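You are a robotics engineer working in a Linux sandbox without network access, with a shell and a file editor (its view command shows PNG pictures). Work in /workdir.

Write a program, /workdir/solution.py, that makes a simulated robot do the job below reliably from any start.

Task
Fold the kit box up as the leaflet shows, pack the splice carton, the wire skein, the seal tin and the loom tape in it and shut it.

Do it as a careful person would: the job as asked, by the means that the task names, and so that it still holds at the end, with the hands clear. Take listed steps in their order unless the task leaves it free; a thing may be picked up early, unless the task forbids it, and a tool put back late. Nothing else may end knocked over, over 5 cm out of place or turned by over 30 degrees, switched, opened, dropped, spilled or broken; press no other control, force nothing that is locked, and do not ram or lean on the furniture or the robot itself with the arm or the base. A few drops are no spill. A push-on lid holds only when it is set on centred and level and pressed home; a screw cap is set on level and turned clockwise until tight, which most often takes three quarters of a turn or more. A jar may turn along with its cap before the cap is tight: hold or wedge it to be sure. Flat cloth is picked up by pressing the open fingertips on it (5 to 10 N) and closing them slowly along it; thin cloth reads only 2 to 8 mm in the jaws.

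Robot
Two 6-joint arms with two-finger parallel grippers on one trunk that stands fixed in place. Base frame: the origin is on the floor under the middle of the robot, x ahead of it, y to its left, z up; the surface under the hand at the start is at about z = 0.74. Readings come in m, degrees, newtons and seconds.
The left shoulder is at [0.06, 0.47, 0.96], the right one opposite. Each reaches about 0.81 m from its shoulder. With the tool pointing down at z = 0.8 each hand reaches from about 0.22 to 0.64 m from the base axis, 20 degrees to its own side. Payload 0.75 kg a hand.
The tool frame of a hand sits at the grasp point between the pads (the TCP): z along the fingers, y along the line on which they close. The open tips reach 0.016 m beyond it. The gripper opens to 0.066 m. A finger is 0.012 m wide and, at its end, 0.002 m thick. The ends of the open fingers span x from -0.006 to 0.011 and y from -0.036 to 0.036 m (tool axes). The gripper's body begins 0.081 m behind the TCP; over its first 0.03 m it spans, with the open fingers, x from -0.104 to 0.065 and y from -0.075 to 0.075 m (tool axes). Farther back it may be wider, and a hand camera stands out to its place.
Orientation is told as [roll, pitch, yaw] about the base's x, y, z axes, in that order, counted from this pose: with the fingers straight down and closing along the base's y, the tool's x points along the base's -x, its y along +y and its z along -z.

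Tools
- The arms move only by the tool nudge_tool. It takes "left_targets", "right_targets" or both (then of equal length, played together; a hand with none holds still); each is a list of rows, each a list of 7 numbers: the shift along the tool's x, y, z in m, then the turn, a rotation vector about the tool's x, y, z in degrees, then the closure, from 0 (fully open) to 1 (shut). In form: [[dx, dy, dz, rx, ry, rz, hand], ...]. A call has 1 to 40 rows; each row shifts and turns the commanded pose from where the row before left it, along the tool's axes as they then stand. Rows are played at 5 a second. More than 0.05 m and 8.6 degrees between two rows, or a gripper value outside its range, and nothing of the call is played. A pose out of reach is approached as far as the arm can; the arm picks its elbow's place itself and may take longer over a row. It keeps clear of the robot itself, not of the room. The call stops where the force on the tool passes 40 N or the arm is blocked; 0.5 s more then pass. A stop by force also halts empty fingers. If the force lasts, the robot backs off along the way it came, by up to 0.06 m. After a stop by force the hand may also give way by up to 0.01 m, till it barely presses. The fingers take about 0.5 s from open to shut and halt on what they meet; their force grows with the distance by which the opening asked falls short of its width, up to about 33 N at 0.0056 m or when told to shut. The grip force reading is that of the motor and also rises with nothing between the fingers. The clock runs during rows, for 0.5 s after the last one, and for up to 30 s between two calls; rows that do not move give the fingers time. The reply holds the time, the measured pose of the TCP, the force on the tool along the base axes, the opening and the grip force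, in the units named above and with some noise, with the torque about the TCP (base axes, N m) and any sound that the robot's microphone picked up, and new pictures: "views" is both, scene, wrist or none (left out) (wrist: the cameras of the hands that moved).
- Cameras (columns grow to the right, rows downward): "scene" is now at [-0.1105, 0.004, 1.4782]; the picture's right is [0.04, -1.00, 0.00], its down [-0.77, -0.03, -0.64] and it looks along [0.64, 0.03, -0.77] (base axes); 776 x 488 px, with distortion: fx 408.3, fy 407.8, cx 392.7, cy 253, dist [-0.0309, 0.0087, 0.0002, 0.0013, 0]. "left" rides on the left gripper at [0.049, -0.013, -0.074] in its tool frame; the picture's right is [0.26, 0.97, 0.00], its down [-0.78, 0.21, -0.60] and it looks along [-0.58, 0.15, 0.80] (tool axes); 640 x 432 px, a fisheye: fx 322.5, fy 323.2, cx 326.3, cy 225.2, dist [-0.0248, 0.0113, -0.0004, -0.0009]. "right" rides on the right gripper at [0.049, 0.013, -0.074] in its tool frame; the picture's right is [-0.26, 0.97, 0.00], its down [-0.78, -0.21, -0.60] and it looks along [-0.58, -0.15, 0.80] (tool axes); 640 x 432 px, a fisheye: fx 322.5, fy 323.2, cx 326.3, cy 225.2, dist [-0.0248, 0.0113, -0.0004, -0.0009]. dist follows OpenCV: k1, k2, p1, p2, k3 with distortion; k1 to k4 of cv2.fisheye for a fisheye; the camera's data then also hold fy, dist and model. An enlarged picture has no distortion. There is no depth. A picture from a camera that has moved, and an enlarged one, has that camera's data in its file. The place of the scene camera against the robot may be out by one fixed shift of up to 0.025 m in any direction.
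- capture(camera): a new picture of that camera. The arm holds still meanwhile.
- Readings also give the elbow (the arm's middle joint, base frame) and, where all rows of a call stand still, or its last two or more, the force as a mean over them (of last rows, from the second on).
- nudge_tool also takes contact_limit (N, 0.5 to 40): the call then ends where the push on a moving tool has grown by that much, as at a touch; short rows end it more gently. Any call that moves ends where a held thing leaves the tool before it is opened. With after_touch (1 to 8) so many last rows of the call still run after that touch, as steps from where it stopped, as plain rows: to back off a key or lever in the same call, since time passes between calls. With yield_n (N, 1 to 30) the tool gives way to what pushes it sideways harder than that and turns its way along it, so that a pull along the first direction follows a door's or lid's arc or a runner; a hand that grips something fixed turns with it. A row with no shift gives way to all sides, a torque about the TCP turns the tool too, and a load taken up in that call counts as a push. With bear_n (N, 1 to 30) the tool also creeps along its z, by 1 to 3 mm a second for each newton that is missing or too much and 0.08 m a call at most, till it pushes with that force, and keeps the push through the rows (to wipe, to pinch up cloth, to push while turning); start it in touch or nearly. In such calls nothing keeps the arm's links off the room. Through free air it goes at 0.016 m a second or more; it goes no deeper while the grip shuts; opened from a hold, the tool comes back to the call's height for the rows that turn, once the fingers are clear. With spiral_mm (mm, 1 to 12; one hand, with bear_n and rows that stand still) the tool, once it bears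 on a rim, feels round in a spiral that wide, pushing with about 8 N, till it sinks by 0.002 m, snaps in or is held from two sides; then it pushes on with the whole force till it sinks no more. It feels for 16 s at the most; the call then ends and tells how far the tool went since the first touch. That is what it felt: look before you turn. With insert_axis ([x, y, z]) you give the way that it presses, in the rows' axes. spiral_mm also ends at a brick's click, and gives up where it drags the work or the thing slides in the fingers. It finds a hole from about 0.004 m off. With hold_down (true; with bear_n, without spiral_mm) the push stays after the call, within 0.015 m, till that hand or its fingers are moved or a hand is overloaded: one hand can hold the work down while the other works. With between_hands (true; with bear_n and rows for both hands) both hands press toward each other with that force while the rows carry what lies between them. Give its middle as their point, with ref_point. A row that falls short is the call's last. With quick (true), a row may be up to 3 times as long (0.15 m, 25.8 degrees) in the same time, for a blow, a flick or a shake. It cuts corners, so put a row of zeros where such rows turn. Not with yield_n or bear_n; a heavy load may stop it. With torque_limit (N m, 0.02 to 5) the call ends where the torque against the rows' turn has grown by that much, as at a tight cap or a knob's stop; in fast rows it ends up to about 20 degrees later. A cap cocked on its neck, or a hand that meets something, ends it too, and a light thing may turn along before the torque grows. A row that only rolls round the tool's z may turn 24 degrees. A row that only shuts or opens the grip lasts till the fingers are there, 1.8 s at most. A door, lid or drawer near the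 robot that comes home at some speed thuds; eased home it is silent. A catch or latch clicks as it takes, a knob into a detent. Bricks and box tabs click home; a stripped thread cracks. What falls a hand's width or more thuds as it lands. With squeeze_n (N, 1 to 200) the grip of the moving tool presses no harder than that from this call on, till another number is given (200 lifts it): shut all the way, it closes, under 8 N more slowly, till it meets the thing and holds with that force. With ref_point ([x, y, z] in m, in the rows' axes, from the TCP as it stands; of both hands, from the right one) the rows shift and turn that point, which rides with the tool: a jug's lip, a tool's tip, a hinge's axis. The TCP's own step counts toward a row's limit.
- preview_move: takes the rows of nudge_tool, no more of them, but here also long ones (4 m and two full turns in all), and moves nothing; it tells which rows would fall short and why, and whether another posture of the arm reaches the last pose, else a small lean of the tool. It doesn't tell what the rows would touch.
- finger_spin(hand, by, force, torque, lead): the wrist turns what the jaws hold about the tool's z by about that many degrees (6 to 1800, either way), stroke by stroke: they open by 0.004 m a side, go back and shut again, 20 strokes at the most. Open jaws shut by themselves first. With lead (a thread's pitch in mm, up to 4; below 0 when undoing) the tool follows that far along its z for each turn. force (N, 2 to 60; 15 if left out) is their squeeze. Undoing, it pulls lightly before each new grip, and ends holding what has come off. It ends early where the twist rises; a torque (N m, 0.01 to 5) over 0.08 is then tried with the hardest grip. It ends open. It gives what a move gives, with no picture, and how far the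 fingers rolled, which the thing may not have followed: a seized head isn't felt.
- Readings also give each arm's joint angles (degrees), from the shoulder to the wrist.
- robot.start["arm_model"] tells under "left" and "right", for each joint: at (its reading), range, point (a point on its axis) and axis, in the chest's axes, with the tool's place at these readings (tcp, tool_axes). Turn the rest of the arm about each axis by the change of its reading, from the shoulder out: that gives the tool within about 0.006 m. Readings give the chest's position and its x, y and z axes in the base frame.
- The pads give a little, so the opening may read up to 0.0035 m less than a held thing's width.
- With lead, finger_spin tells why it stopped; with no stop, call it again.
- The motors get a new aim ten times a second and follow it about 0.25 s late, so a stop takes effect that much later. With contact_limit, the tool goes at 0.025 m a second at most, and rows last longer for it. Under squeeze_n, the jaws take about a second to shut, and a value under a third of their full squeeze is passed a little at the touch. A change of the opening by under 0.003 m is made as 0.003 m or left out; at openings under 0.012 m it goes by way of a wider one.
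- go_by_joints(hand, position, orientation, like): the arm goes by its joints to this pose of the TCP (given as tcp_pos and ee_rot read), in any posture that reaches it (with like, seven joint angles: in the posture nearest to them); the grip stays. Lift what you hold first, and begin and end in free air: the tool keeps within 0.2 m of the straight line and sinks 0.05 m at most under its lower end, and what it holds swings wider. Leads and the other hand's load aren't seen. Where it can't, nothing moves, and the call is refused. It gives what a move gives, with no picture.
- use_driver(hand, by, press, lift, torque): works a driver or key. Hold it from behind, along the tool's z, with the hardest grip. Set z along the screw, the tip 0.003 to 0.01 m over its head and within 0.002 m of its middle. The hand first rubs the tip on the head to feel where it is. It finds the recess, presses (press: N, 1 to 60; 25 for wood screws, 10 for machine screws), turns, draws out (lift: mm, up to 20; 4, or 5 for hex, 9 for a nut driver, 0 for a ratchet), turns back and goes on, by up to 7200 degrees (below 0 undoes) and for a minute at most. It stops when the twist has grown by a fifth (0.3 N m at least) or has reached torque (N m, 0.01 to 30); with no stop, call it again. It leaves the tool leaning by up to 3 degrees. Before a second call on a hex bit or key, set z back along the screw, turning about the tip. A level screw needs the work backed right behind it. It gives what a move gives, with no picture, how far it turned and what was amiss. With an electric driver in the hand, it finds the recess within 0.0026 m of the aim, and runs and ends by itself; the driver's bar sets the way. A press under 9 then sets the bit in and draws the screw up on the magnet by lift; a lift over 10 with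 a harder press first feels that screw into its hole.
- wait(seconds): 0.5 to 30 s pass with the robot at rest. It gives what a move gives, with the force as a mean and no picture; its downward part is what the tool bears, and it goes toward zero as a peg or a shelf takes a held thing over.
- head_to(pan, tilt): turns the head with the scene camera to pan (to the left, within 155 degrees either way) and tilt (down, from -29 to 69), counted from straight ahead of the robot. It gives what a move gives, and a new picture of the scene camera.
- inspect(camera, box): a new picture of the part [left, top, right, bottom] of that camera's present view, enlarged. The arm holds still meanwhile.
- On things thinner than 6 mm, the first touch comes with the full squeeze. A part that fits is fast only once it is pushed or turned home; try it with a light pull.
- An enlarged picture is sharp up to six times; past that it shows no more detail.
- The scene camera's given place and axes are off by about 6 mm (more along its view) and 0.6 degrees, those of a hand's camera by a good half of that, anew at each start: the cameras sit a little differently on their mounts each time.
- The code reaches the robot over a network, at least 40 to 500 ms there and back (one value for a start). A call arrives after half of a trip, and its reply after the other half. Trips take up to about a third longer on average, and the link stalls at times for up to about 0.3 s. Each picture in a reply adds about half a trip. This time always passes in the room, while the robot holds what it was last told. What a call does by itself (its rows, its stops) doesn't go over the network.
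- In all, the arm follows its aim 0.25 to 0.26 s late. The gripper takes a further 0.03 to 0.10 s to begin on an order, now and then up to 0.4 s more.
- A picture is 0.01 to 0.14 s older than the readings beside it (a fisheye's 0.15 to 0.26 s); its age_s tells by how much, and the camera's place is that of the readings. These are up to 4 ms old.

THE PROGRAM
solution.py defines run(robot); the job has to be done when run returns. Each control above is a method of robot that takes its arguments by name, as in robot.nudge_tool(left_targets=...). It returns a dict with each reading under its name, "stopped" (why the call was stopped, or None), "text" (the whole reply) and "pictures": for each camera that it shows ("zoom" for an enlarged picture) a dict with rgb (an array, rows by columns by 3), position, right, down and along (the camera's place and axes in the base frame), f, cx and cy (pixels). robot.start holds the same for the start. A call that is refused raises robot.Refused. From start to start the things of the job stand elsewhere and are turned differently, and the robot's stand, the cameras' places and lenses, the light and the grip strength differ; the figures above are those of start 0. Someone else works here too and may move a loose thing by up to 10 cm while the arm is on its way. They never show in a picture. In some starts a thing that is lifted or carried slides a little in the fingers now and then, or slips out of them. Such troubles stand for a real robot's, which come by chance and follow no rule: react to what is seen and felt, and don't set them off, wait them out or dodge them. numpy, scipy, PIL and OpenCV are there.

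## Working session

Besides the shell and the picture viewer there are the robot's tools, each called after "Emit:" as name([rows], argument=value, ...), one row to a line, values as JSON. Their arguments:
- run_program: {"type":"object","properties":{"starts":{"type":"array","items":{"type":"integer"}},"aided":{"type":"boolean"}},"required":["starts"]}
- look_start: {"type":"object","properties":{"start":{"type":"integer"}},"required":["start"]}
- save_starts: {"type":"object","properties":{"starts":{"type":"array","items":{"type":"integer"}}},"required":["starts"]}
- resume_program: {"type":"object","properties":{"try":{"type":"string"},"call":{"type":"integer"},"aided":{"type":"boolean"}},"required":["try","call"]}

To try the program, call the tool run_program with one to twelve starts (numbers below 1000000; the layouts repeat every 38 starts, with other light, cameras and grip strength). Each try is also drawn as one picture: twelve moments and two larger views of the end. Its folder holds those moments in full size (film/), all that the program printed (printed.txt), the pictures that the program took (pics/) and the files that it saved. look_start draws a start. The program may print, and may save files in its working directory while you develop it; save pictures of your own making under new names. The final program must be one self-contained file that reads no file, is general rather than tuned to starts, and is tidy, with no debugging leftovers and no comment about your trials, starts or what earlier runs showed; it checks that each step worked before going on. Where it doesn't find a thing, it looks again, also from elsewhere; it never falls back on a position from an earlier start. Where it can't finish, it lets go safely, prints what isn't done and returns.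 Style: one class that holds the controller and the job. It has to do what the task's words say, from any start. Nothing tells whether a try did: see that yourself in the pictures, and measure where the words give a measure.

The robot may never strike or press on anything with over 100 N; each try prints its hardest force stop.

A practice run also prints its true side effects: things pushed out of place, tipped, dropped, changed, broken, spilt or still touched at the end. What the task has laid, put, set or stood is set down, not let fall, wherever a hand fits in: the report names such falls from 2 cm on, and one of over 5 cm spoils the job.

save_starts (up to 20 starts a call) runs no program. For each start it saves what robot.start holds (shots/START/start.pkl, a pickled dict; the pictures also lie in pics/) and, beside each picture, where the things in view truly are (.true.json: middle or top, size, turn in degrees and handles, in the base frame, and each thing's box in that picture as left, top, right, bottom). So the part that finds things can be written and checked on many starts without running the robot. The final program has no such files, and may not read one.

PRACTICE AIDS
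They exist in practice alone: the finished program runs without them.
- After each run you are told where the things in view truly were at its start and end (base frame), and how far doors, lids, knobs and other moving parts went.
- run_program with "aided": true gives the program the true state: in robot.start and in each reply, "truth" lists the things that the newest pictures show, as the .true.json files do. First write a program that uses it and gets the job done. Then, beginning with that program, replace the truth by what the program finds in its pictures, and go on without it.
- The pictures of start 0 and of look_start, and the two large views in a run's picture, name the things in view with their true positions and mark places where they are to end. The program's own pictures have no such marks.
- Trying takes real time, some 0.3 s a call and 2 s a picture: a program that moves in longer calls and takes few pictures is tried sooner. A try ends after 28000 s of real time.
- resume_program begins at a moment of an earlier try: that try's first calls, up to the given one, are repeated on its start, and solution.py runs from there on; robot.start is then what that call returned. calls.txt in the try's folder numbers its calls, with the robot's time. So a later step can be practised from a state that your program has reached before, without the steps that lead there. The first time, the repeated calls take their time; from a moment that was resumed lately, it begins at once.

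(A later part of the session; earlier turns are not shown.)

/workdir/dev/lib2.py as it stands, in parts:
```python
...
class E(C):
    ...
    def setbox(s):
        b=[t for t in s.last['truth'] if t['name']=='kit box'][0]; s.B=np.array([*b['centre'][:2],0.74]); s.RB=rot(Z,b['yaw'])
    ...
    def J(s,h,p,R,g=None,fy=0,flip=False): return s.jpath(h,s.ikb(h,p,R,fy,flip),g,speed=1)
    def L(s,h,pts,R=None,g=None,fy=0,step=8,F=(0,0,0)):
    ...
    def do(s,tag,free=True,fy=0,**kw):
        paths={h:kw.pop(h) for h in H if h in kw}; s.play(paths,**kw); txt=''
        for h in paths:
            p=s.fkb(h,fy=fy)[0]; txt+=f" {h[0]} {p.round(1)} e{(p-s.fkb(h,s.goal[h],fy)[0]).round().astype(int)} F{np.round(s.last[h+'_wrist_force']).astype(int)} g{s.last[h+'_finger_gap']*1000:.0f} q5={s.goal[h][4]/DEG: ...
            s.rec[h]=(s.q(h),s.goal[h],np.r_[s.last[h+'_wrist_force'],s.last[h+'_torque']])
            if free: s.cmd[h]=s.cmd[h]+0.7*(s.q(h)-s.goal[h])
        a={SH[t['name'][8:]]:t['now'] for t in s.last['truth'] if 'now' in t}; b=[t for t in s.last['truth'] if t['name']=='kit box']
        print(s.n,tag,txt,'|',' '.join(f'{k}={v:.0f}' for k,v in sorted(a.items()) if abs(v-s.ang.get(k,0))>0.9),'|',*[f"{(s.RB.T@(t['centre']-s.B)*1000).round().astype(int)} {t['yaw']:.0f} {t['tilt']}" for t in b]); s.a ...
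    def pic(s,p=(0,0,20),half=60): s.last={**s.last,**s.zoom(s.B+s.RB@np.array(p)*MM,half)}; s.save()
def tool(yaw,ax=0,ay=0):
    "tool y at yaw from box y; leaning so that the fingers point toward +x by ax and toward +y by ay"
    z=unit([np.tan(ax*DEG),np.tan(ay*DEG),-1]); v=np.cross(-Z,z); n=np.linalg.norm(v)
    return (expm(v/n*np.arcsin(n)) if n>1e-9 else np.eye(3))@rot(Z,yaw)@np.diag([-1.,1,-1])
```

```bash
cd /workdir; ls; ls dev runs; cat dev/lib1.py dev/lib2.py dev/mk.py
```

```text
dev
pics
runs
shots
solution.py
start0
dev:
cal0.py
cal1.py
cal2.py
geom0.py
last.sh
layouts.py
lib0.py
lib1.py
lib2.py
m.png
m2.png
mk.py
mock.py
mont.py
stiff.py
t.py
true_pose.json
vis0.py

runs:
003_start1
004_start1
005_start23
005_start8
006_start18
006_start23
007_start23
008_start23
009_start23
010_start23
011_start23
012_start23
013_start23
014_start23
import numpy as np, json, pickle, time, cv2
np.set_printoptions(precision=1,suppress=True,linewidth=200)
H=('left','right'); DEG=np.pi/180; MM=1e-3
def expm(v): return cv2.Rodrigues(np.array(v,float))[0]
def logm(R):
    from scipy.spatial.transform import Rotation
    return Rotation.from_matrix(R).as_rotvec()
def unit(v): v=np.array(v,float); return v/np.linalg.norm(v)
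def rot(ax,deg): return expm(unit(ax)*deg*DEG)
X,Y,Z=np.eye(3)
def rpy2R(r): return rot(Z,r[2])@rot(Y,r[1])@rot(X,r[0])@np.diag([-1.,1,-1])
def frame(z,y):
    z=unit(z); y=unit(np.array(y)-z*(np.array(y)@z)); return np.c_[np.cross(y,z),y,z]
IDX=[0,1,3,4,5,6]; STIFF=np.array([46,240,150,60,200,30.])
class Arm:
    def __init__(s,m):
        s.at=np.array(m['at'])[IDX]*DEG; s.lim=np.array(m['range'])[IDX]*DEG
        s.pt=np.array(m['point'])[IDX]+[0,0,0.96]; s.ax=np.array([unit(m['axis'][i]) for i in IDX])
        s.tcp=np.array(m['tcp'])+[0,0,0.96]; s.R=expm(logm(np.array(m['tool_axes']).T)); s.off=np.zeros(6)
    def fk(s,q):
        R=np.eye(3); t=np.zeros(3); ax=[];pt=[]
        for p,a,d in zip(s.pt,s.ax,q-s.at):
            ax.append(R@a); pt.append(R@p+t); Q=expm(a*d); t=t+R@(p-Q@p); R=R@Q
        P=R@s.tcp+t; ax=np.array(ax)
        return P,R@s.R,np.c_[np.cross(ax,P-np.array(pt)),ax].T
    def refine(s,q,p,R,damp=1e-6,n=12):
        q=np.array(q,float)
        for i in range(n):
            P,Q,J=s.fk(q); e=np.r_[p-P,logm(R@Q.T)]
            if abs(e).max()<1e-6: break
            d=np.linalg.solve(J.T@J+damp*np.eye(6),J.T@e); q+=d*min(1,0.5/abs(d).max())
        return q
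    def ik(s,p,R,flip=False):
        w=p-R[:,2]*np.linalg.norm(s.tcp-s.pt[4])-s.pt[1]
        a=np.linalg.norm(s.pt[2]-s.pt[1]); b=np.linalg.norm(s.pt[4]-s.pt[2])
        def planar(w):
            d=np.linalg.norm(w)
            if d>a+b: raise ValueError('reach')
            return np.array([np.arctan2(w[1],w[0])*s.ax[0,2],-np.arcsin(w[2]/d)-np.arccos((a*a+d*d-b*b)/(2*a*d)),-np.arccos((a*a+b*b-d*d)/(2*a*b))])
        q=np.r_[s.at[:3]+planar(w)-planar(s.pt[4]-s.pt[1]),0,0,0]
        _,Q,J=s.fk(q); a4=J[3:,3]; f=Q[:,2]; u=np.cross(J[3:,4],f); z=R[:,2]; sg=-1 if flip else 1
        q[4]=sg*np.arccos(np.clip(z@f,-1,1)); q[3]=np.arctan2(sg*z@np.cross(a4,u),sg*z@u)
        _,Q,J=s.fk(q); q[5]=logm(R@Q.T)@J[3:,5]
        return s.refine(q,p,R)
class C:
    def __init__(s,robot,am=None):
        s.r=robot; s.last=robot.start; s.n=0; s.am=am or robot.start['arm_model']
        s.arm={h:Arm(s.am[h]) for h in H}
        s.goal={h:s.q(h) for h in H}; s.cmd={h:s.q(h) for h in H}; s.grip={h:0. for h in H}
        s.F={h:np.zeros(3) for h in H}; s.push={h:np.zeros(6) for h in H}; s.dead=np.zeros(6); s.ff={h:np.zeros(6) for h in H}
    def q(s,h):
        q=np.array(s.last[h+'_joint angles'])[IDX]*DEG; P,Q,J=s.arm[h].fk(q); W=np.r_[[10]*3,[1]*3]
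        e=np.r_[np.array(s.last[h+'_tcp_pos'])-(np.array(s.last['chest position'])-[0,0,.96])-P,logm(rpy2R(s.last[h+'_ee_rot'])@Q.T)]*W; J=J*W[:,None]
        return q+np.linalg.solve(J.T@J+np.eye(6),J.T@e)
    def play(s,paths,**kw):
        """paths: hand -> list of (q,grip)"""
        n=max(len(p) for p in paths.values()); views=kw.pop('views','none')
        for i0 in range(0,n,40):
            rows={}
            for h,path in paths.items():
                L=[]; p,R,_=s.arm[h].fk(s.cmd[h])
                for i in range(i0,min(n,i0+40)):
                    q,g,*F=path[min(i,len(path)-1)]; s.F[h]=F=F[0] if F else np.zeros(3)
                    _,Q,J=s.arm[h].fk(q); push=J.T@np.r_[F,np.cross(Q[:,2]*0.016,F)]/STIFF
                    s.ff[h]=np.clip(s.ff[h]+(q+push-s.goal[h]-s.push[h])*10,-s.dead,s.dead); s.push[h]=push
                    s.goal[h]=q; s.cmd[h]=q+s.ff[h]+push; s.grip[h]=g
                    p2,R2,_=s.arm[h].fk(s.cmd[h]); L.append([float(v) for v in [*(R.T@(p2-p)),*(logm(R.T@R2)/DEG),g]]); p,R=p2,R2
                rows[h+'_targets']=L
            s.last=s.r.nudge_tool(**rows,**kw,views=views if i0+40>=n else 'none'); s.n+=1
            extra=[l for l in s.last['text'].split('\n') if not l.startswith(('left_','right_','time_s','chest','head','left joints','right joints'))]
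            if extra: print(s.n,'!!',extra)
            if s.last['stopped']: break
        return s.last
    def jpath(s,h,q,g=None,hold=0,speed=1):
        q0=s.goal[h]; g=s.grip[h] if g is None else g
        n=int(np.ceil(max(abs(q-q0)[:3].sum()/(4*DEG),abs(q-q0).sum()/(7*DEG),1e-9)/speed))
        return [(q0+(q-q0)*i/n,g) for i in range(1,n+1)]+[(q,g)]*hold
    def zoom(s,p,half=60):
        c=s.scene; d=np.array(p)-c['position']; z=d@c['along']
        u=c['cx']+c['f']*(d@c['right'])/z; v=c['cy']+c['f']*(d@c['down'])/z; s.n+=1
        return s.r.inspect(camera='scene',box=[int(u-half*1.59),int(v-half),int(u+half*1.59),int(v+half)])
TIP=np.array([0.002,0,0.016])
OFF={23:{'left':[-0.89,0.41,-0.87,2.11,2.26,3.01],'right':[-0.48,-1.02,1.35,3.23,-2.77,-1.13]},18:{'left':[-0.42,0.11,-0.52,1.29,1.18,2.12],'right':[-1.67,-0.57,0.66,5.01,-1.03,-0.41]}}
SH={'left side':'Sn','right side':'Sf','left front ear':'FEn','right front ear':'FEf','left back ear':'BEn','right back ear':'BEf','front wall':'FW','wall top':'WT','inner wall':'IW','back wall':'BW','lid':'L','lid flap':'LF','left lid wing':'Wn','right lid wing':'Wf'}
PARK=np.array([10,5,100,0,75,0])*DEG
class E(C):
    def __init__(s,robot,start=23):
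        st=pickle.loads(bytes.fromhex(STATE)) if STATE else None
        super().__init__(robot,st and st['am']); s.dead=np.array([.1,.6,.37,.15,.19,.12])*DEG; s.states={}; s.ang={}; s.rec={}
        if st: s.__dict__.update(st)
        else: s.scene={k:v for k,v in robot.start['pictures']['scene'].items() if k!='rgb'}; s.setbox()
        for h in H: s.arm[h].off=np.array(OFF[start][h])*DEG
    def setbox(s):
        b=[t for t in s.last['truth'] if t['name']=='kit box'][0]; s.B=np.array([*b['centre'][:2],0.74]); s.RB=rot(Z,b['yaw'])
    def save(s):
        import copy
        s.states[s.n]=copy.deepcopy({k:v for k,v in s.__dict__.items() if k not in('r','last','arm','states')}); pickle.dump(s.states,open('states.pkl','wb'))
    def ikb(s,h,p,R,fy=0,flip=False):
        R=s.RB@R; return s.arm[h].ik(s.B+s.RB@np.array(p)*MM-R@(TIP+Y*fy*MM),R,flip)-s.arm[h].off
    def fkb(s,h,q=None,fy=0):
        p,R,_=s.arm[h].fk((s.q(h) if q is None else q)+s.arm[h].off); return s.RB.T@(p+R@(TIP+Y*fy*MM)-s.B)/MM,s.RB.T@R
    def J(s,h,p,R,g=None,fy=0,flip=False): return s.jpath(h,s.ikb(h,p,R,fy,flip),g,speed=1)
    def L(s,h,pts,R=None,g=None,fy=0,step=8,F=(0,0,0)):
        p0,R0=s.fkb(h,s.goal[h],fy); out=[]; g=s.grip[h] if g is None else g; flip=s.goal[h][4]<0
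        if np.ndim(pts)==1: pts=[pts]
        Rs=[R0]*len(pts) if R is None else [R]*len(pts) if np.ndim(R)==2 else R
        Fs=[F]*len(pts) if np.ndim(F)==1 else F; F0=s.F[h]
        for p,R,F in zip(pts,Rs,Fs):
            F=s.RB@F
            p=np.array(p,float); rv=logm(R@R0.T); n=int(np.ceil(max(np.linalg.norm(p-p0)/step,np.linalg.norm(rv)/(4*DEG),np.linalg.norm(F-F0)/4,1e-9)))
            for i in range(1,n+1): out.append((s.ikb(h,p0+(p-p0)*i/n,expm(rv*i/n)@R0,fy,flip),g,F0+(F-F0)*i/n))
            p0,R0,F0=p,R,F
        return out
    def do(s,tag,free=True,fy=0,**kw):
        paths={h:kw.pop(h) for h in H if h in kw}; s.play(paths,**kw); txt=''
        for h in paths:
            p=s.fkb(h,fy=fy)[0]; txt+=f" {h[0]} {p.round(1)} e{(p-s.fkb(h,s.goal[h],fy)[0]).round().astype(int)} F{np.round(s.last[h+'_wrist_force']).astype(int)} g{s.last[h+'_finger_gap']*1000:.0f} q5={s.goal[h][4]/DEG:.0f}"
            s.rec[h]=(s.q(h),s.goal[h],np.r_[s.last[h+'_wrist_force'],s.last[h+'_torque']])
            if free: s.cmd[h]=s.cmd[h]+0.7*(s.q(h)-s.goal[h])
        a={SH[t['name'][8:]]:t['now'] for t in s.last['truth'] if 'now' in t}; b=[t for t in s.last['truth'] if t['name']=='kit box']
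        print(s.n,tag,txt,'|',' '.join(f'{k}={v:.0f}' for k,v in sorted(a.items()) if abs(v-s.ang.get(k,0))>0.9),'|',*[f"{(s.RB.T@(t['centre']-s.B)*1000).round().astype(int)} {t['yaw']:.0f} {t['tilt']}" for t in b]); s.ang.update({k:v for k,v in a.items() if abs(v-s.ang.get(k,0))>0.9}); s.save()
    def pic(s,p=(0,0,20),half=60): s.last={**s.last,**s.zoom(s.B+s.RB@np.array(p)*MM,half)}; s.save()
def tool(yaw,ax=0,ay=0):
    "tool y at yaw from box y; leaning so that the fingers point toward +x by ax and toward +y by ay"
    z=unit([np.tan(ax*DEG),np.tan(ay*DEG),-1]); v=np.cross(-Z,z); n=np.linalg.norm(v)
    return (expm(v/n*np.arcsin(n)) if n>1e-9 else np.eye(3))@rot(Z,yaw)@np.diag([-1.,1,-1])
import sys,pickle
st=''
if len(sys.argv)>1: st=pickle.dumps(pickle.load(open(f'/workdir/runs/{sys.argv[1]}/states.pkl','rb'))[int(sys.argv[2])]).hex()
open('/workdir/solution.py','w').write(open('/workdir/dev/lib1.py').read()+f'STATE="{st}"\n'+open('/workdir/dev/lib2.py').read()+sys.stdin.read())
import os; os.system('python3 /workdir/dev/mock.py')
```

```bash
cd /workdir; cat dev/mock.py dev/vis0.py dev/cal2.py dev/last.sh dev/mont.py; tail -40 solution.py
```

```text
"""Kinematic stand-in used only to catch reach and syntax errors in experiment scripts."""
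import sys,pickle,json,os,io,contextlib,runpy
sys.path.insert(0,'/workdir/dev'); from lib1 import *
from scipy.spatial.transform import Rotation
class Mock:
    def __init__(s,start,st):
        s.start=pickle.load(open(f'/workdir/shots/{start}/start.pkl','rb')); s.start['truth']=json.load(open(f'/workdir/shots/{start}/pics/000_scene.true.json'))['things']
        s.arm={h:Arm(s.start['arm_model'][h]) for h in H}; s.q={h:(st['cmd'][h] if st else s.arm[h].at).copy() for h in H}; s.n=st['n'] if st else 0; s.start=s.reply()
    def reply(s):
        r=dict(s.start)
        for h in H:
            p,R,_=s.arm[h].fk(s.q[h]); r[h+'_tcp_pos']=p; r[h+'_ee_rot']=Rotation.from_matrix(R@np.diag([-1.,1,-1])).as_euler('xyz',degrees=True); r[h+'_joint angles']=np.insert(s.q[h]/DEG,2,0)
        return r
    def nudge_tool(s,**kw):
        s.n+=1
        for h in H:
            w=None
            for row in kw.get(h+'_targets',[]):
                row=np.array(row); assert np.linalg.norm(row[:3])<=0.05 and np.linalg.norm(row[3:6])<=8.6,row
                p,R,_=s.arm[h].fk(s.q[h]); q=s.q[h]=s.arm[h].refine(s.q[h],p+R@row[:3],R@expm(row[3:6]*DEG))
                if abs(q[4])<14*DEG or q[2]<24*DEG or (q<s.arm[h].lim[:,0]+.07).any() or (q>s.arm[h].lim[:,1]-.07).any(): w=q/DEG
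            if w is not None: print('WARN',s.n,h,w.round(),file=sys.stderr)
        return s.reply()
    def __getattr__(s,n):
        def f(**kw): s.n+=1; return s.reply()
        return f
os.makedirs('/tmp/mock',exist_ok=True); os.chdir('/tmp/mock'); m=runpy.run_path('/workdir/solution.py')
out=io.StringIO()
try:
    with contextlib.redirect_stdout(out): m['run'](Mock(int(sys.argv[1]) if len(sys.argv)>1 else 23,pickle.loads(bytes.fromhex(m['STATE'])) if m['STATE'] else None))
    print('mock ok')
except Exception as e:
    import traceback; print(out.getvalue()[-200:]); print([l for l in traceback.format_exc().split('\n') if 'in run' in l],repr(e))
import numpy as np, cv2
from scipy.spatial.transform import Rotation as Rot
from scipy.optimize import least_squares
from scipy.ndimage import map_coordinates
np.set_printoptions(precision=2,suppress=True,linewidth=200)
half=[(0,-196.6),(33,-196.6),(35,-200),(66,-200),(68,-196.6),(85.8,-196.6),(88.8,-144.5),(95,-144.5),(95,-152.5),(128,-152.5),(137.8,-132.8),(137.8,-93.2),(139.6,-93.2),(139.6,93.2),(137.8,93.2),(137.8,129),(128,148),(95,148),(87.3,148),(87.3,150.7),(95.5,152),(104,157.3),(112,166),(120.3,179),(126.8,193.7),(126.8,305),(87.3,319.7),(87.3,327.5),(82,327.5),(70.5,366.7),(0,366.7)]
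OUT=np.array(half+[(-x,y) for x,y in half[::-1]][1:-1])/1000
def samples(step=0.004):
    P=[];N=[]
    for a,b in zip(OUT,np.roll(OUT,-1,0)):
        L=np.linalg.norm(b-a)
        if L<0.009: continue
        n=int(L/step); d=(b-a)/L
        for t in np.linspace(0.003,L-0.003,n): P.append(a+d*t); N.append([d[1],-d[0]])
    return np.array(P),np.array(N)
def proj(c,P,pos=None,R=None):
    if R is None: R=np.array([c['right'],c['down'],c['along']]).T; pos=c['position']
    q=(P-pos)@R; m=c.get('model')
    if m=='fisheye':
        r=np.hypot(q[:,0],q[:,1])+1e-12; th=np.arctan2(r,q[:,2]); k=c['dist']; t2=th*th
        s=th*(1+t2*(k[0]+t2*(k[1]+t2*(k[2]+t2*k[3]))))/r; x=q[:,0]*s; y=q[:,1]*s
    else:
        x=q[:,0]/q[:,2]; y=q[:,1]/q[:,2]
        if m:
            k=c['dist']; r2=x*x+y*y; s=1+r2*(k[0]+r2*(k[1]+r2*k[4]))
            x,y=x*s+2*k[2]*x*y+k[3]*(r2+2*x*x),y*s+k[2]*(r2+2*y*y)+2*k[3]*x*y
    return np.c_[c['cx']+c['f']*x,c['cy']+c.get('fy',c['f'])*y]
def fitcam(c,pose,ranges=(45,30,15,8,4,4)):
    P,N=samples(); R2=Rot.from_euler('z',pose[2]).as_matrix()[:2,:2]
    P3=np.c_[P@R2.T+pose[:2],np.full(len(P),0.7428)]; N3=np.c_[N@R2.T,np.zeros(len(P))]; T3=np.c_[-N3[:,1],N3[:,0],N3[:,2]]
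    R=Rot.from_matrix(np.array([c['right'],c['down'],c['along']]).T).as_matrix(); pos=np.array(c['position'])
    im=cv2.GaussianBlur(c['rgb'].astype('f4'),(0,0),0.8); red=im[...,0]; chroma=(im[...,0]-im[...,1])/(im[...,0]+im[...,1]+20)
    for rg in ranges:
        u=proj(c,P3,pos,R); t=proj(c,P3+T3*1e-4,pos,R)-u; n=np.c_[t[:,1],-t[:,0]]; n/=np.linalg.norm(n,axis=1)[:,None]
        n*=np.sign((n*(proj(c,P3+N3*1e-4,pos,R)-u)).sum(1))[:,None]
        s=np.arange(-rg,rg+.1,0.25)
        def S(img,o): 
            q=u[:,None]+n[:,None]*(s+o)[None,:,None]; return map_coordinates(img,[q[...,1],q[...,0]],order=1,cval=0)
        g=(S(red,-1)-S(red,1))*(S(chroma,-4)>0.04)*(S(red,-4)>100)*(S(chroma,9)<-0.06)
        k=g.argmax(1); ok=g.max(1)>12; tgt=u+n*s[k][:,None]
        def res(v): return ((proj(c,P3[ok],pos+v[:3],Rot.from_rotvec(v[3:]).as_matrix()@R)-tgt[ok])*n[ok]).sum(1)
        r=least_squares(lambda v:np.r_[res(v),v[:3]*rg*20,v[3:]*rg*2],np.zeros(6),loss='cauchy',f_scale=max(rg/5,0.7)); v=r.x; e=res(v)
        pos=pos+v[:3]; R=Rot.from_rotvec(v[3:]).as_matrix()@R
    return pos,R,ok.sum(),np.median(abs(e)),(P[ok],N[ok],e)
def fk(m,q):
    R=np.eye(3); t=np.zeros(3); ax=[];pt=[]
    for p,a,d in zip(m['point'],m['axis'],np.radians(np.array(q)-m['at'])):
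        p=np.array(p);a=np.array(a); ax.append(R@a); pt.append(R@p+t+[0,0,0.96])
        Q=Rot.from_rotvec(a*d).as_matrix(); t=t+R@(p-Q@p); R=R@Q
    P=R@m['tcp']+t+[0,0,0.96]; ax=np.array(ax)
    return P,R@Rot.from_matrix(np.array(m['tool_axes']).T).as_matrix(),np.c_[np.cross(ax,P-np.array(pt)),ax].T
def ik(m,q,p,R):
    q=np.array(q,float)
    for i in range(20):
        P,Q,J=fk(m,q); q+=np.degrees(np.linalg.pinv(J)@np.r_[p-P,Rot.from_matrix(R@Q.T).as_rotvec()])
    return q
import sys,pickle,json; sys.path.insert(0,'dev')
from lib1 import *; from vis0 import proj
from scipy.optimize import least_squares
np.set_printoptions(precision=1,suppress=True,linewidth=200,formatter={'float':lambda v:'%5.2f'%v})
def grav(a,q):
    # torque of point masses
    R=np.eye(3); t=np.zeros(3); ax=[];pt=[]
    for p,ax_,d in zip(a.pt,a.ax,q-a.at):
        ax.append(R@ax_); pt.append(R@p+t); Q=expm(ax_*d); t=t+R@(p-Q@p); R=R@Q
    P=R@a.tcp+t; T=R@a.R
    ms=[(1,0.79,pt[1]+0.7*(pt[2]-pt[1])),(2,0.32,(pt[2]+pt[3])/2),(3,0.41,(pt[3]+pt[4])/2),(4,0.115,pt[4]+0.45*(pt[5]-pt[4])),(5,0.65,P+T@[-0.01,0,-0.1])]
    tau=np.zeros(6)
    for k,m,c in ms:
        for j in range(k+1): tau[j]+=np.cross(c-pt[j],[0,0,-9.81*m])@ax[j]
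    return tau
for d in ['006_start23','006_start18']:
  am,log,flog,zs=pickle.load(open(f'runs/{d}/log.pkl','rb')); pose=np.array(json.load(open('dev/true_pose.json'))[int(d.split('start')[1])%38]); out=pickle.load(open(f'runs/{d}/cal.pkl','rb'))
  Rb=rot(Z,pose[2]/DEG)
  for h in H:
    a=Arm(am[h]); F=[]; M=[]
    for o,l in zip(out,log):
        if o[0]!=h or o[7]>0.3 or o[6]<80: continue
        c=l[4]['pictures'][h]; P,N,e=o[8]; k=abs(e)<1; P3=np.c_[P[k],np.zeros(k.sum())]@Rb.T+[*pose[:2],0.7428]; T3=np.c_[-N[k,1],N[k,0],np.zeros(k.sum())]@Rb.T
        u=proj(c,P3,o[4],o[5]); t=proj(c,P3+T3*1e-4,o[4],o[5])-u; n=np.c_[t[:,1],-t[:,0]]; n/=np.linalg.norm(n,axis=1)[:,None]
        p,R,_=a.fk(o[3]); M.append(np.r_[R.T@(c['position']-p),logm(R.T@np.array([c['right'],c['down'],c['along']]).T)])
        F.append((c,P3,u,n,o[3],grav(a,o[3]),np.sign(o[2]-o[1]),o[4],o[5]))
    print(d,h,len(F),'mount sd',np.std(M,0)*1000); M=np.mean(M,0)
    def cam(v,f):
        p,R,_=a.fk(f[4]+(v[:6]+v[12:18]*f[5]+v[18:24]*np.tanh(f[5]/0.05)+v[24:30]*f[6]+v[30:36]*(f[4]-np.array([45,35,90,0,50,0])*DEG))*DEG); return p+R@(M[:3]+v[6:9]*MM),R@expm(v[9:12]*DEG)@expm(M[3:]),p
    for name,use in [('off',np.r_[:12])]:
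        def full(w): v=np.zeros(36); v[use]=w; return v
        def res(w):
            v=full(w); return np.concatenate([((proj(f[0],f[1],*cam(v,f)[:2])-f[2])*f[3]).sum(1)/10 for f in F]+[v/np.r_[[5]*6,[3]*3,[.4]*3,[2]*24]])
        r=least_squares(res,np.zeros(len(use))); v=full(r.x); E=[]
        for f in F:
            p,R,tcp=cam(v,f); E.append(f[7]+f[8]@R.T@(tcp-p)-tcp)
        print('  ',name,'px %.2f'%(np.std(r.fun[:-36])*10),'tcp med',np.median(abs(np.array(E)),0)*1000, r.x)
#!/bin/bash
# montage of the newest run's pictures: last.sh cols width [sed range]
d=$(ls -d /workdir/runs/* | tail -1); python3 /workdir/dev/mont.py ${1:-2} ${2:-640} $(ls $d/pics/*.png | grep -v /000_ | sed -n "${3:-p}")
import sys
from PIL import Image
def mont(files,out,cols=2,w=776):
    ims=[Image.open(f).convert('RGB') for f in files]
    ims=[i.resize((w,int(i.height*w/i.width))) for i in ims]
    h=max(i.height for i in ims); rows=(len(ims)+cols-1)//cols
    W=Image.new('RGB',(w*cols,h*rows))
    for k,i in enumerate(ims): W.paste(i,(w*(k%cols),h*(k//cols)))
    W.save(out)
if __name__=='__main__':
    mont(sys.argv[3:],'/workdir/dev/m.png',int(sys.argv[1]),int(sys.argv[2]))
        for p,R,F in zip(pts,Rs,Fs):
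            F=s.RB@F
            p=np.array(p,float); rv=logm(R@R0.T); n=int(np.ceil(max(np.linalg.norm(p-p0)/step,np.linalg.norm(rv)/(4*DEG),np.linalg.norm(F-F0)/4,1e-9)))
            for i in range(1,n+1): out.append((s.ikb(h,p0+(p-p0)*i/n,expm(rv*i/n)@R0,fy,flip),g,F0+(F-F0)*i/n))
            p0,R0,F0=p,R,F
        return out
    def do(s,tag,free=True,fy=0,**kw):
        paths={h:kw.pop(h) for h in H if h in kw}; s.play(paths,**kw); txt=''
        for h in paths:
            p=s.fkb(h,fy=fy)[0]; txt+=f" {h[0]} {p.round(1)} e{(p-s.fkb(h,s.goal[h],fy)[0]).round().astype(int)} F{np.round(s.last[h+'_wrist_force']).astype(int)} g{s.last[h+'_finger_gap']*1000:.0f} q5={s.goal[h][4]/DEG:.0f}"
            s.rec[h]=(s.q(h),s.goal[h],np.r_[s.last[h+'_wrist_force'],s.last[h+'_torque']])
            if free: s.cmd[h]=s.cmd[h]+0.7*(s.q(h)-s.goal[h])
        a={SH[t['name'][8:]]:t['now'] for t in s.last['truth'] if 'now' in t}; b=[t for t in s.last['truth'] if t['name']=='kit box']
        print(s.n,tag,txt,'|',' '.join(f'{k}={v:.0f}' for k,v in sorted(a.items()) if abs(v-s.ang.get(k,0))>0.9),'|',*[f"{(s.RB.T@(t['centre']-s.B)*1000).round().astype(int)} {t['yaw']:.0f} {t['tilt']}" for t in b]); s.ang.update({k:v for k,v in a.items() if abs(v-s.ang.get(k,0))>0.9}); s.save()
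    def pic(s,p=(0,0,20),half=60): s.last={**s.last,**s.zoom(s.B+s.RB@np.array(p)*MM,half)}; s.save()
def tool(yaw,ax=0,ay=0):
    "tool y at yaw from box y; leaning so that the fingers point toward +x by ax and toward +y by ay"
    z=unit([np.tan(ax*DEG),np.tan(ay*DEG),-1]); v=np.cross(-Z,z); n=np.linalg.norm(v)
    return (expm(v/n*np.arcsin(n)) if n>1e-9 else np.eye(3))@rot(Z,yaw)@np.diag([-1.,1,-1])
def run(robot):
    c=E(robot); l,r=H
    c.do('up',1,left=c.L(l,[[40,110,20],[0,85,20],[0,85,8]],tool(60,5,-20)))
    c.do('drag',0,left=c.L(l,[[0,85,2],[-32,85,2],[-32,85,2],[-32,85,20]],F=[[0,0,-3],[0,0,-3],[0,0,0],[0,0,0]]))
    c.setbox()
    c.do('up',1,left=c.L(l,[[-40,70,20],[-40,70,8]]))
    c.do('press',0,left=c.L(l,[[-40,70,2]]*2,F=[[0,0,0],[0,0,-15]]))
    c.setbox(); fy=-33; y=-30; RR=tool(-90,20,10)
    c.do('above',right=c.J(r,[-160,y,60],RR,0,fy),fy=fy)
    c.do('down',right=c.L(r,[-160,y,-15],fy=fy),fy=fy)
    def F(a,n,t): return [n*np.cos(a*DEG)+t*np.sin(a*DEG),0,-n*np.sin(a*DEG)+t*np.cos(a*DEG)]
    for p in ([-130,y,-13],[-128,y,-5],[-126,y,3],[-124,y,10],[-120,y,16]):
        c.do('in',0,right=c.L(r,p,fy=fy,F=[3,0,2]),fy=fy)
    c.pic()
    arc=lambda a,rad=33:[-91.5-rad*np.cos(a*DEG),y,3+rad*np.sin(a*DEG)]
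    a0=25
    for a in (45,5,70,20,90,30,110,50,130,60,145,70):
        c.do(f'arc{a}',0,right=c.L(r,[arc(t) for t in np.linspace(a0,a,5)[1:]],fy=fy,step=5,F=F(a,0,3*(a>a0))),fy=fy); a0=a
        if a in(35,110): c.pic()
    c.pic()
    for i in range(2): c.last=robot.wait(seconds=20); c.n+=1; c.do('wait',0,right=c.L(r,arc(70),fy=fy),fy=fy)
```

View /workdir/shots/23/pics/000_scene.png

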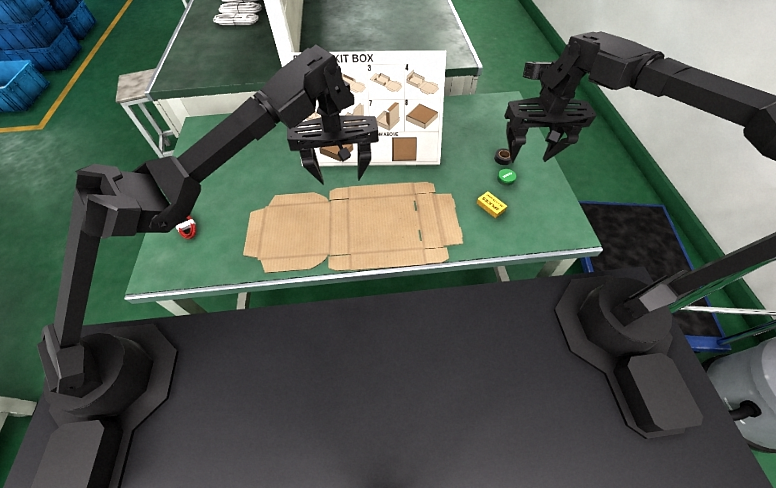

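```bash
cd /workdir; cat runs/009_start23/calls.txt | head -20; cat runs/009_start23/printed.txt | head; ls runs/014_start23 runs/014_start23/film
```

```text
1 8.5 s nudge_tool
2 16.4 s nudge_tool
3 17.8 s nudge_tool
4 18.8 s nudge_tool
5 19.8 s nudge_tool
6 21.9 s nudge_tool
7 22.9 s nudge_tool
8 23.9 s nudge_tool
9 25.0 s nudge_tool
10 25.1 s inspect
11 26.6 s nudge_tool
12 28.1 s nudge_tool
13 29.5 s nudge_tool
14 29.6 s inspect
15 31.1 s nudge_tool
16 32.5 s nudge_tool
17 34.0 s nudge_tool
18 36.2 s nudge_tool
19 38.4 s nudge_tool
20 38.5 s inspect
1 park  l [-17.6 460.8 218. ] e[-1  0 -4] F[ 3 -1  0] g66 q5=75 r [   4.9 -337.8  218.2] e[ 1  1 -2] F[-2  0  0] g66 q5=75 |  | [0 0 1] -1 0
2 above  l [ 12.6 127.5  31.6] e[ 1  2 -2] F[-3  2  1] g0 q5=50 r [156.5 -71.8  57. ] e[ 1 -2 -3] F[-3 -2  0] g66 q5=64 |  | [0 0 1] -1 0
3 press  l [ 40.  110.1  10.3] e[0 0 0] F[0 0 0] g0 q5=46 |  | [0 0 1] -1 0
4 press  l [ 39.1 109.7   3. ] e[-1  0  0] F[-2  2  1] g0 q5=46 |  | [0 0 1] -1 0
5 press  l [ 42.4 106.8   1.7] e[ 2 -3  8] F[-3  3  6] g0 q5=45 |  | [ 2 -3  1] -2 0
6 down  r [149.1 -69.6   7.5] e[-1  0  0] F[0 0 1] g66 q5=58 |  | [0 0 1] -2 0
7 down  r [153.1 -68.7   7.3] e[ 3  1 10] F[-7 -6 13] g66 q5=57 |  | [2 0 1] -1 0
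8 in  r [146.6 -72.5   8.7] e[ 9 -3 11] F[5 4 4] g66 q5=54 |  | [0 0 1] -2 0
9 in  r [141.1 -74.7   8.5] e[11 -5 11] F[6 2 5] g66 q5=53 |  | [-1  0  1] -3 0
11 arc10  r [132.6 -75.8   7.7] e[ 4 -6  1] F[4 2 1] g66 q5=54 |  | [-3  1  1] -3 0
runs/014_start23:
calls.txt
film
film.png
pics
printed.txt
solution.py
states.pkl

runs/014_start23/film:
00_0s.png
01_9s.png
02_16s.png
03_16s.png
04_25s.png
05_31s.png
06_36s.png
07_42s.png
08_49s.png
09_49s.png
10_55s.png
11_59s.png
```

```bash
cd /workdir; python3 dev/mk.py 009_start23 5 <<'E'
def run(robot):
    c=E(robot); l,r=H
    c.do('up',1,left=c.L(l,[[40,110,20],[0,85,20],[0,85,8]],tool(60,5,-20)))
    c.do('drag',0,left=c.L(l,[[0,85,2],[-32,85,2],[-32,85,2],[-32,85,20]],F=[[0,0,-3],[0,0,-3],[0,0,0],[0,0,0]]))
    c.setbox()
    c.do('up',1,left=c.L(l,[[-40,70,20],[-40,70,8]]))
    c.do('press',0,left=c.L(l,[[-40,70,2]]*2,F=[[0,0,0],[0,0,-15]]))
    c.setbox(); fy=0; y=-20; RR=tool(0,25,10)
    c.do('above',right=c.J(r,[-160,y,60],RR,1,fy),fy=fy)
    c.do('down',right=c.L(r,[-160,y,-15],fy=fy),fy=fy)
    def F(a,n,t): return [n*np.cos(a*DEG)+t*np.sin(a*DEG),0,-n*np.sin(a*DEG)+t*np.cos(a*DEG)]
    for p in ([-146,y,-13],[-140,y,-7],[-135,y,-3],[-132,y,3],[-130,y,10],[-126,y,16]):
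        c.do('in',0,right=c.L(r,p,fy=fy,F=[2,0,2]),fy=fy)
    c.pic()
    arc=lambda a,rad=35:[-91.5-5-rad*np.cos(a*DEG),y,3+rad*np.sin(a*DEG)]
    a0=25
    for a in (45,15,70,20,90,30,110,50,130,60,145,70):
        c.do(f'arc{a}',0,right=c.L(r,[arc(t) for t in np.linspace(a0,a,5)[1:]],fy=fy,step=5,F=F(a,0,3*(a>a0))),fy=fy); a0=a
        if a in(35,110): c.pic()
    c.pic()
    for i in range(2): c.last=robot.wait(seconds=20); c.n+=1; c.do('wait',0,right=c.L(r,arc(70),fy=fy),fy=fy)
E
```

```text
mock ok
```

Emit:
resume_program(try="runs/009_start23", call=5, aided=true)

```text
start 23: the program ran to its end; ended at 117 s after 31 calls; force stops 0; side effects: rk box is still touched; picture: runs/015_start23/film.png
truly, at the start (base frame, m): kit box middle [0.432, -0.057, 0.741], turned -1.0 degrees; splice carton middle [0.453, -0.357, 0.75], turned 33.0 degrees; kit box inside top [0.432, -0.056, 0.743], turned -1.0 degrees; wire skein middle [0.481, 0.477, 0.749], turned 26.0 degrees; seal tin middle [0.55, -0.429, 0.749], turned 114.0 degrees; loom tape middle [0.636, -0.446, 0.749], turned 163.0 degrees; kit box left back ear middle [0.319, 0.066, 0.741], turned to 0.0 degrees (shut 90.0, open 0.0); kit box back wall middle [0.435, 0.063, 0.741], turned to -0.0 degrees (shut 90.0, open 0.0); kit box left side middle [0.316, -0.054, 0.741], turned to 0.0 degrees (shut 90.0, open 0.0); kit box inner wall middle [0.427, -0.232, 0.741], turned to 0.0 degrees (shut 90.0, open 0.0); kit box left lid wing middle [0.332, 0.185, 0.741], turned to 0.0 degrees (shut 90.0, open 0.0); kit box wall top middle [0.428, -0.206, 0.741], turned to -0.0 degrees (shut 90.0, open 0.0); kit box lid middle [0.438, 0.179, 0.741], turned to 0.0 degrees (shut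 90.0, open 0.0); kit box left front ear middle [0.313, -0.177, 0.741], turned to -0.0 degrees (shut 90.0, open 0.0); kit box front wall middle [0.429, -0.178, 0.741], turned to -0.0 degrees (shut 90.0, open 0.0); kit box right back ear middle [0.55, 0.06, 0.741], turned to 0.0 degrees (shut 90.0, open 0.0)
truly, at the end (base frame, m): kit box middle [0.414, -0.054, 0.741], turned -1.0 degrees; splice carton middle [0.453, -0.357, 0.75], turned 33.0 degrees; kit box inside top [0.414, -0.052, 0.743], turned -1.0 degrees; wire skein middle [0.481, 0.477, 0.749], turned 26.0 degrees; seal tin middle [0.55, -0.429, 0.749], turned 114.0 degrees; loom tape middle [0.636, -0.446, 0.749], turned 163.0 degrees; kit box back wall middle [0.416, 0.067, 0.741], turned to 0.0 degrees (shut 90.0, open 0.0); kit box left back ear middle [0.301, 0.068, 0.742], turned to 0.0 degrees (shut 90.0, open 0.0); kit box left side middle [0.299, -0.052, 0.742], turned to 0.0 degrees (shut 90.0, open 0.0); kit box left front ear middle [0.297, -0.174, 0.742], turned to -0.0 degrees (shut 90.0, open 0.0); kit box right back ear middle [0.532, 0.065, 0.742], turned to 0.0 degrees (shut 90.0, open 0.0); kit box lid middle [0.418, 0.182, 0.742], turned to -0.0 degrees (shut 90.0, open 0.0); kit box left lid wing middle [0.312, 0.187, 0.742], turned to 0.0 degrees (shut 90.0, open 0.0); kit box right side middle [0.53, -0.056, 0.742], turned to 0.0 degrees (shut 90.0, open 0.0); kit box front wall middle [0.412, -0.175, 0.742], turned to -0.0 degrees (shut 90.0, open 0.0); kit box wall top middle [0.412, -0.202, 0.742], turned to -0.0 degrees (shut 90.0, open 0.0)
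truly, parts that move: kit box left back ear turns from 90 (shut) to 0 (open) degrees: 0 at the start, 0 to 0 on the way, 0 at the end; kit box back wall turns from 90 (shut) to 0 (open) degrees: -0 at the start, -0 to -0 on the way, 0 at the end; kit box left side turns from 90 (shut) to 0 (open) degrees: 0 at the start, 0 to 0 on the way, 0 at the end; kit box inner wall turns from 90 (shut) to 0 (open) degrees: 0 at the start, 0 to 0 on the way, -0 at the end; kit box left lid wing turns from 90 (shut) to 0 (open) degrees: 0 at the start, 0 to 0 on the way, 0 at the end; kit box wall top turns from 90 (shut) to 0 (open) degrees: -0 at the start, -0 to -0 on the way, -0 at the end; kit box lid turns from 90 (shut) to 0 (open) degrees: 0 at the start, 0 to 0 on the way, -0 at the end; kit box left front ear turns from 90 (shut) to 0 (open) degrees: -0 at the start, -0 to -0 on the way, -0 at the end
 | [ 0 -1  2] -1 0
7 drag  l [-33.7  86.6  14.8] e[-2  2 -5] F[ 2 -3 -3] g0 q5=35 |  | [-17   2   1] -1 0
8 up  l [-37.5  69.5   9.4] e[ 2 -1  1] F[0 0 1] g0 q5=32 |  | [0 0 1] -1 0
9 press  l [-39.3  71.1   1.2] e[ 1  1 -1] F[ 3 -4 21] g0 q5=31 |  | [0 0 1] -1 0
10 above  r [-157.3  -22.9   58.6] e[ 3 -3 -1] F[ 1  2 -1] g0 q5=37 |  | [0 0 1] -1 0
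11 !! ["right hand out of reach, approached as far as the arm can: row 3 (row 3: the arm would meet the robot's body; short by 0.004 m and 0.0 degrees)"]
11 down  r [-159.2  -20.8   42.2] e[ 1 -1 57] F[0 0 1] g0 q5=29 |  | [0 0 1] -1 0
12 !! ["right hand out of reach, approached as far as the arm can: row 1 (row 1: the arm would meet the robot's body; short by 0.034 m and 1.0 degrees)"]
12 in  r [-159.4  -20.8   41.9] e[-13  -1  55] F[0 1 1] g0 q5=29 |  | [0 0 1] -1 0
13 in  r [-156.6  -25.6   40.7] e[-17  -6  48] F[ 1 -1 -1] g0 q5=29 |  | [0 0 1] -1 0
14 in  r [-152.5  -26.3   41.7] e[-17  -6  45] F[ 0 -1 -1] g0 q5=29 |  | [0 0 1] -1 0
15 in  r [-149.7  -27.9   44. ] e[-18  -8  41] F[ 0 -1 -2] g0 q5=30 |  | [0 0 1] -1 0
16 in  r [-146.9  -27.    51.3] e[-17  -7  41] F[ 0  0 -2] g0 q5=30 |  | [0 0 1] -1 0
17 in  r [-144.1  -25.8   56.3] e[-18  -6  40] F[ 0  0 -2] g0 q5=31 |  | [0 0 1] -1 0
19 arc45  r [-138.7  -26.    69.6] e[-17  -6  42] F[ 1  0 -2] g0 q5=32 |  | [0 0 1] -1 0
20 arc15  r [-156.2  -26.5   51.1] e[-26  -7  39] F[0 1 0] g0 q5=30 |  | [0 1 1] -1 0
21 arc70  r [-123.7  -27.8   76.1] e[-15  -8  40] F[ 0  1 -2] g0 q5=32 |  | [0 1 1] -1 0
22 arc20  r [-156.1  -27.5   54. ] e[-27  -7  39] F[0 1 1] g0 q5=31 |  | [0 1 1] -1 0
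23 arc90  r [-112.1  -31.1   76.3] e[-16 -11  38] F[-1 -2  0] g0 q5=32 |  | [0 1 1] -1 0
24 arc30  r [-152.9  -25.9   59.6] e[-26  -6  39] F[1 1 1] g0 q5=31 |  | [0 1 1] -1 0
25 arc110  r [-102.1  -29.7   73.7] e[-18 -10  38] F[-2 -2  1] g0 q5=32 |  | [0 1 1] -1 0
27 arc50  r [-145.3  -25.4   68.8] e[-26  -5  39] F[0 1 1] g0 q5=32 |  | [-1  1  1] -1 0
28 arc130  r [-94.5 -30.4  65.1] e[-20 -10  35] F[-1 -2  1] g0 q5=31 |  | [-1  1  1] -1 0
29 arc60  r [-141.9  -25.5   70.2] e[-28  -5  37] F[1 1 0] g0 q5=32 |  | [-1  1  1] -1 0
30 arc145  r [-89.9 -30.5  58.2] e[-22 -11  35] F[-1 -1  1] g0 q5=30 |  | [-1  1  1] -1 0
31 arc70  r [-134.8  -24.9   72.6] e[-26  -5  37] F[ 1  2 -1] g0 q5=32 |  | [-1  1  1] -1 0
34 wait  r [-135.4  -25.5   74.8] e[-27  -6  39] F[ 0  1 -1] g0 q5=32 |  | [-1  1  1] -1 0
36 wait  r [-135.4  -25.1   76.4] e[-27  -5  40] F[ 0  0 -1] g0 q5=32 |  | [-1  1  1] -1 0
```

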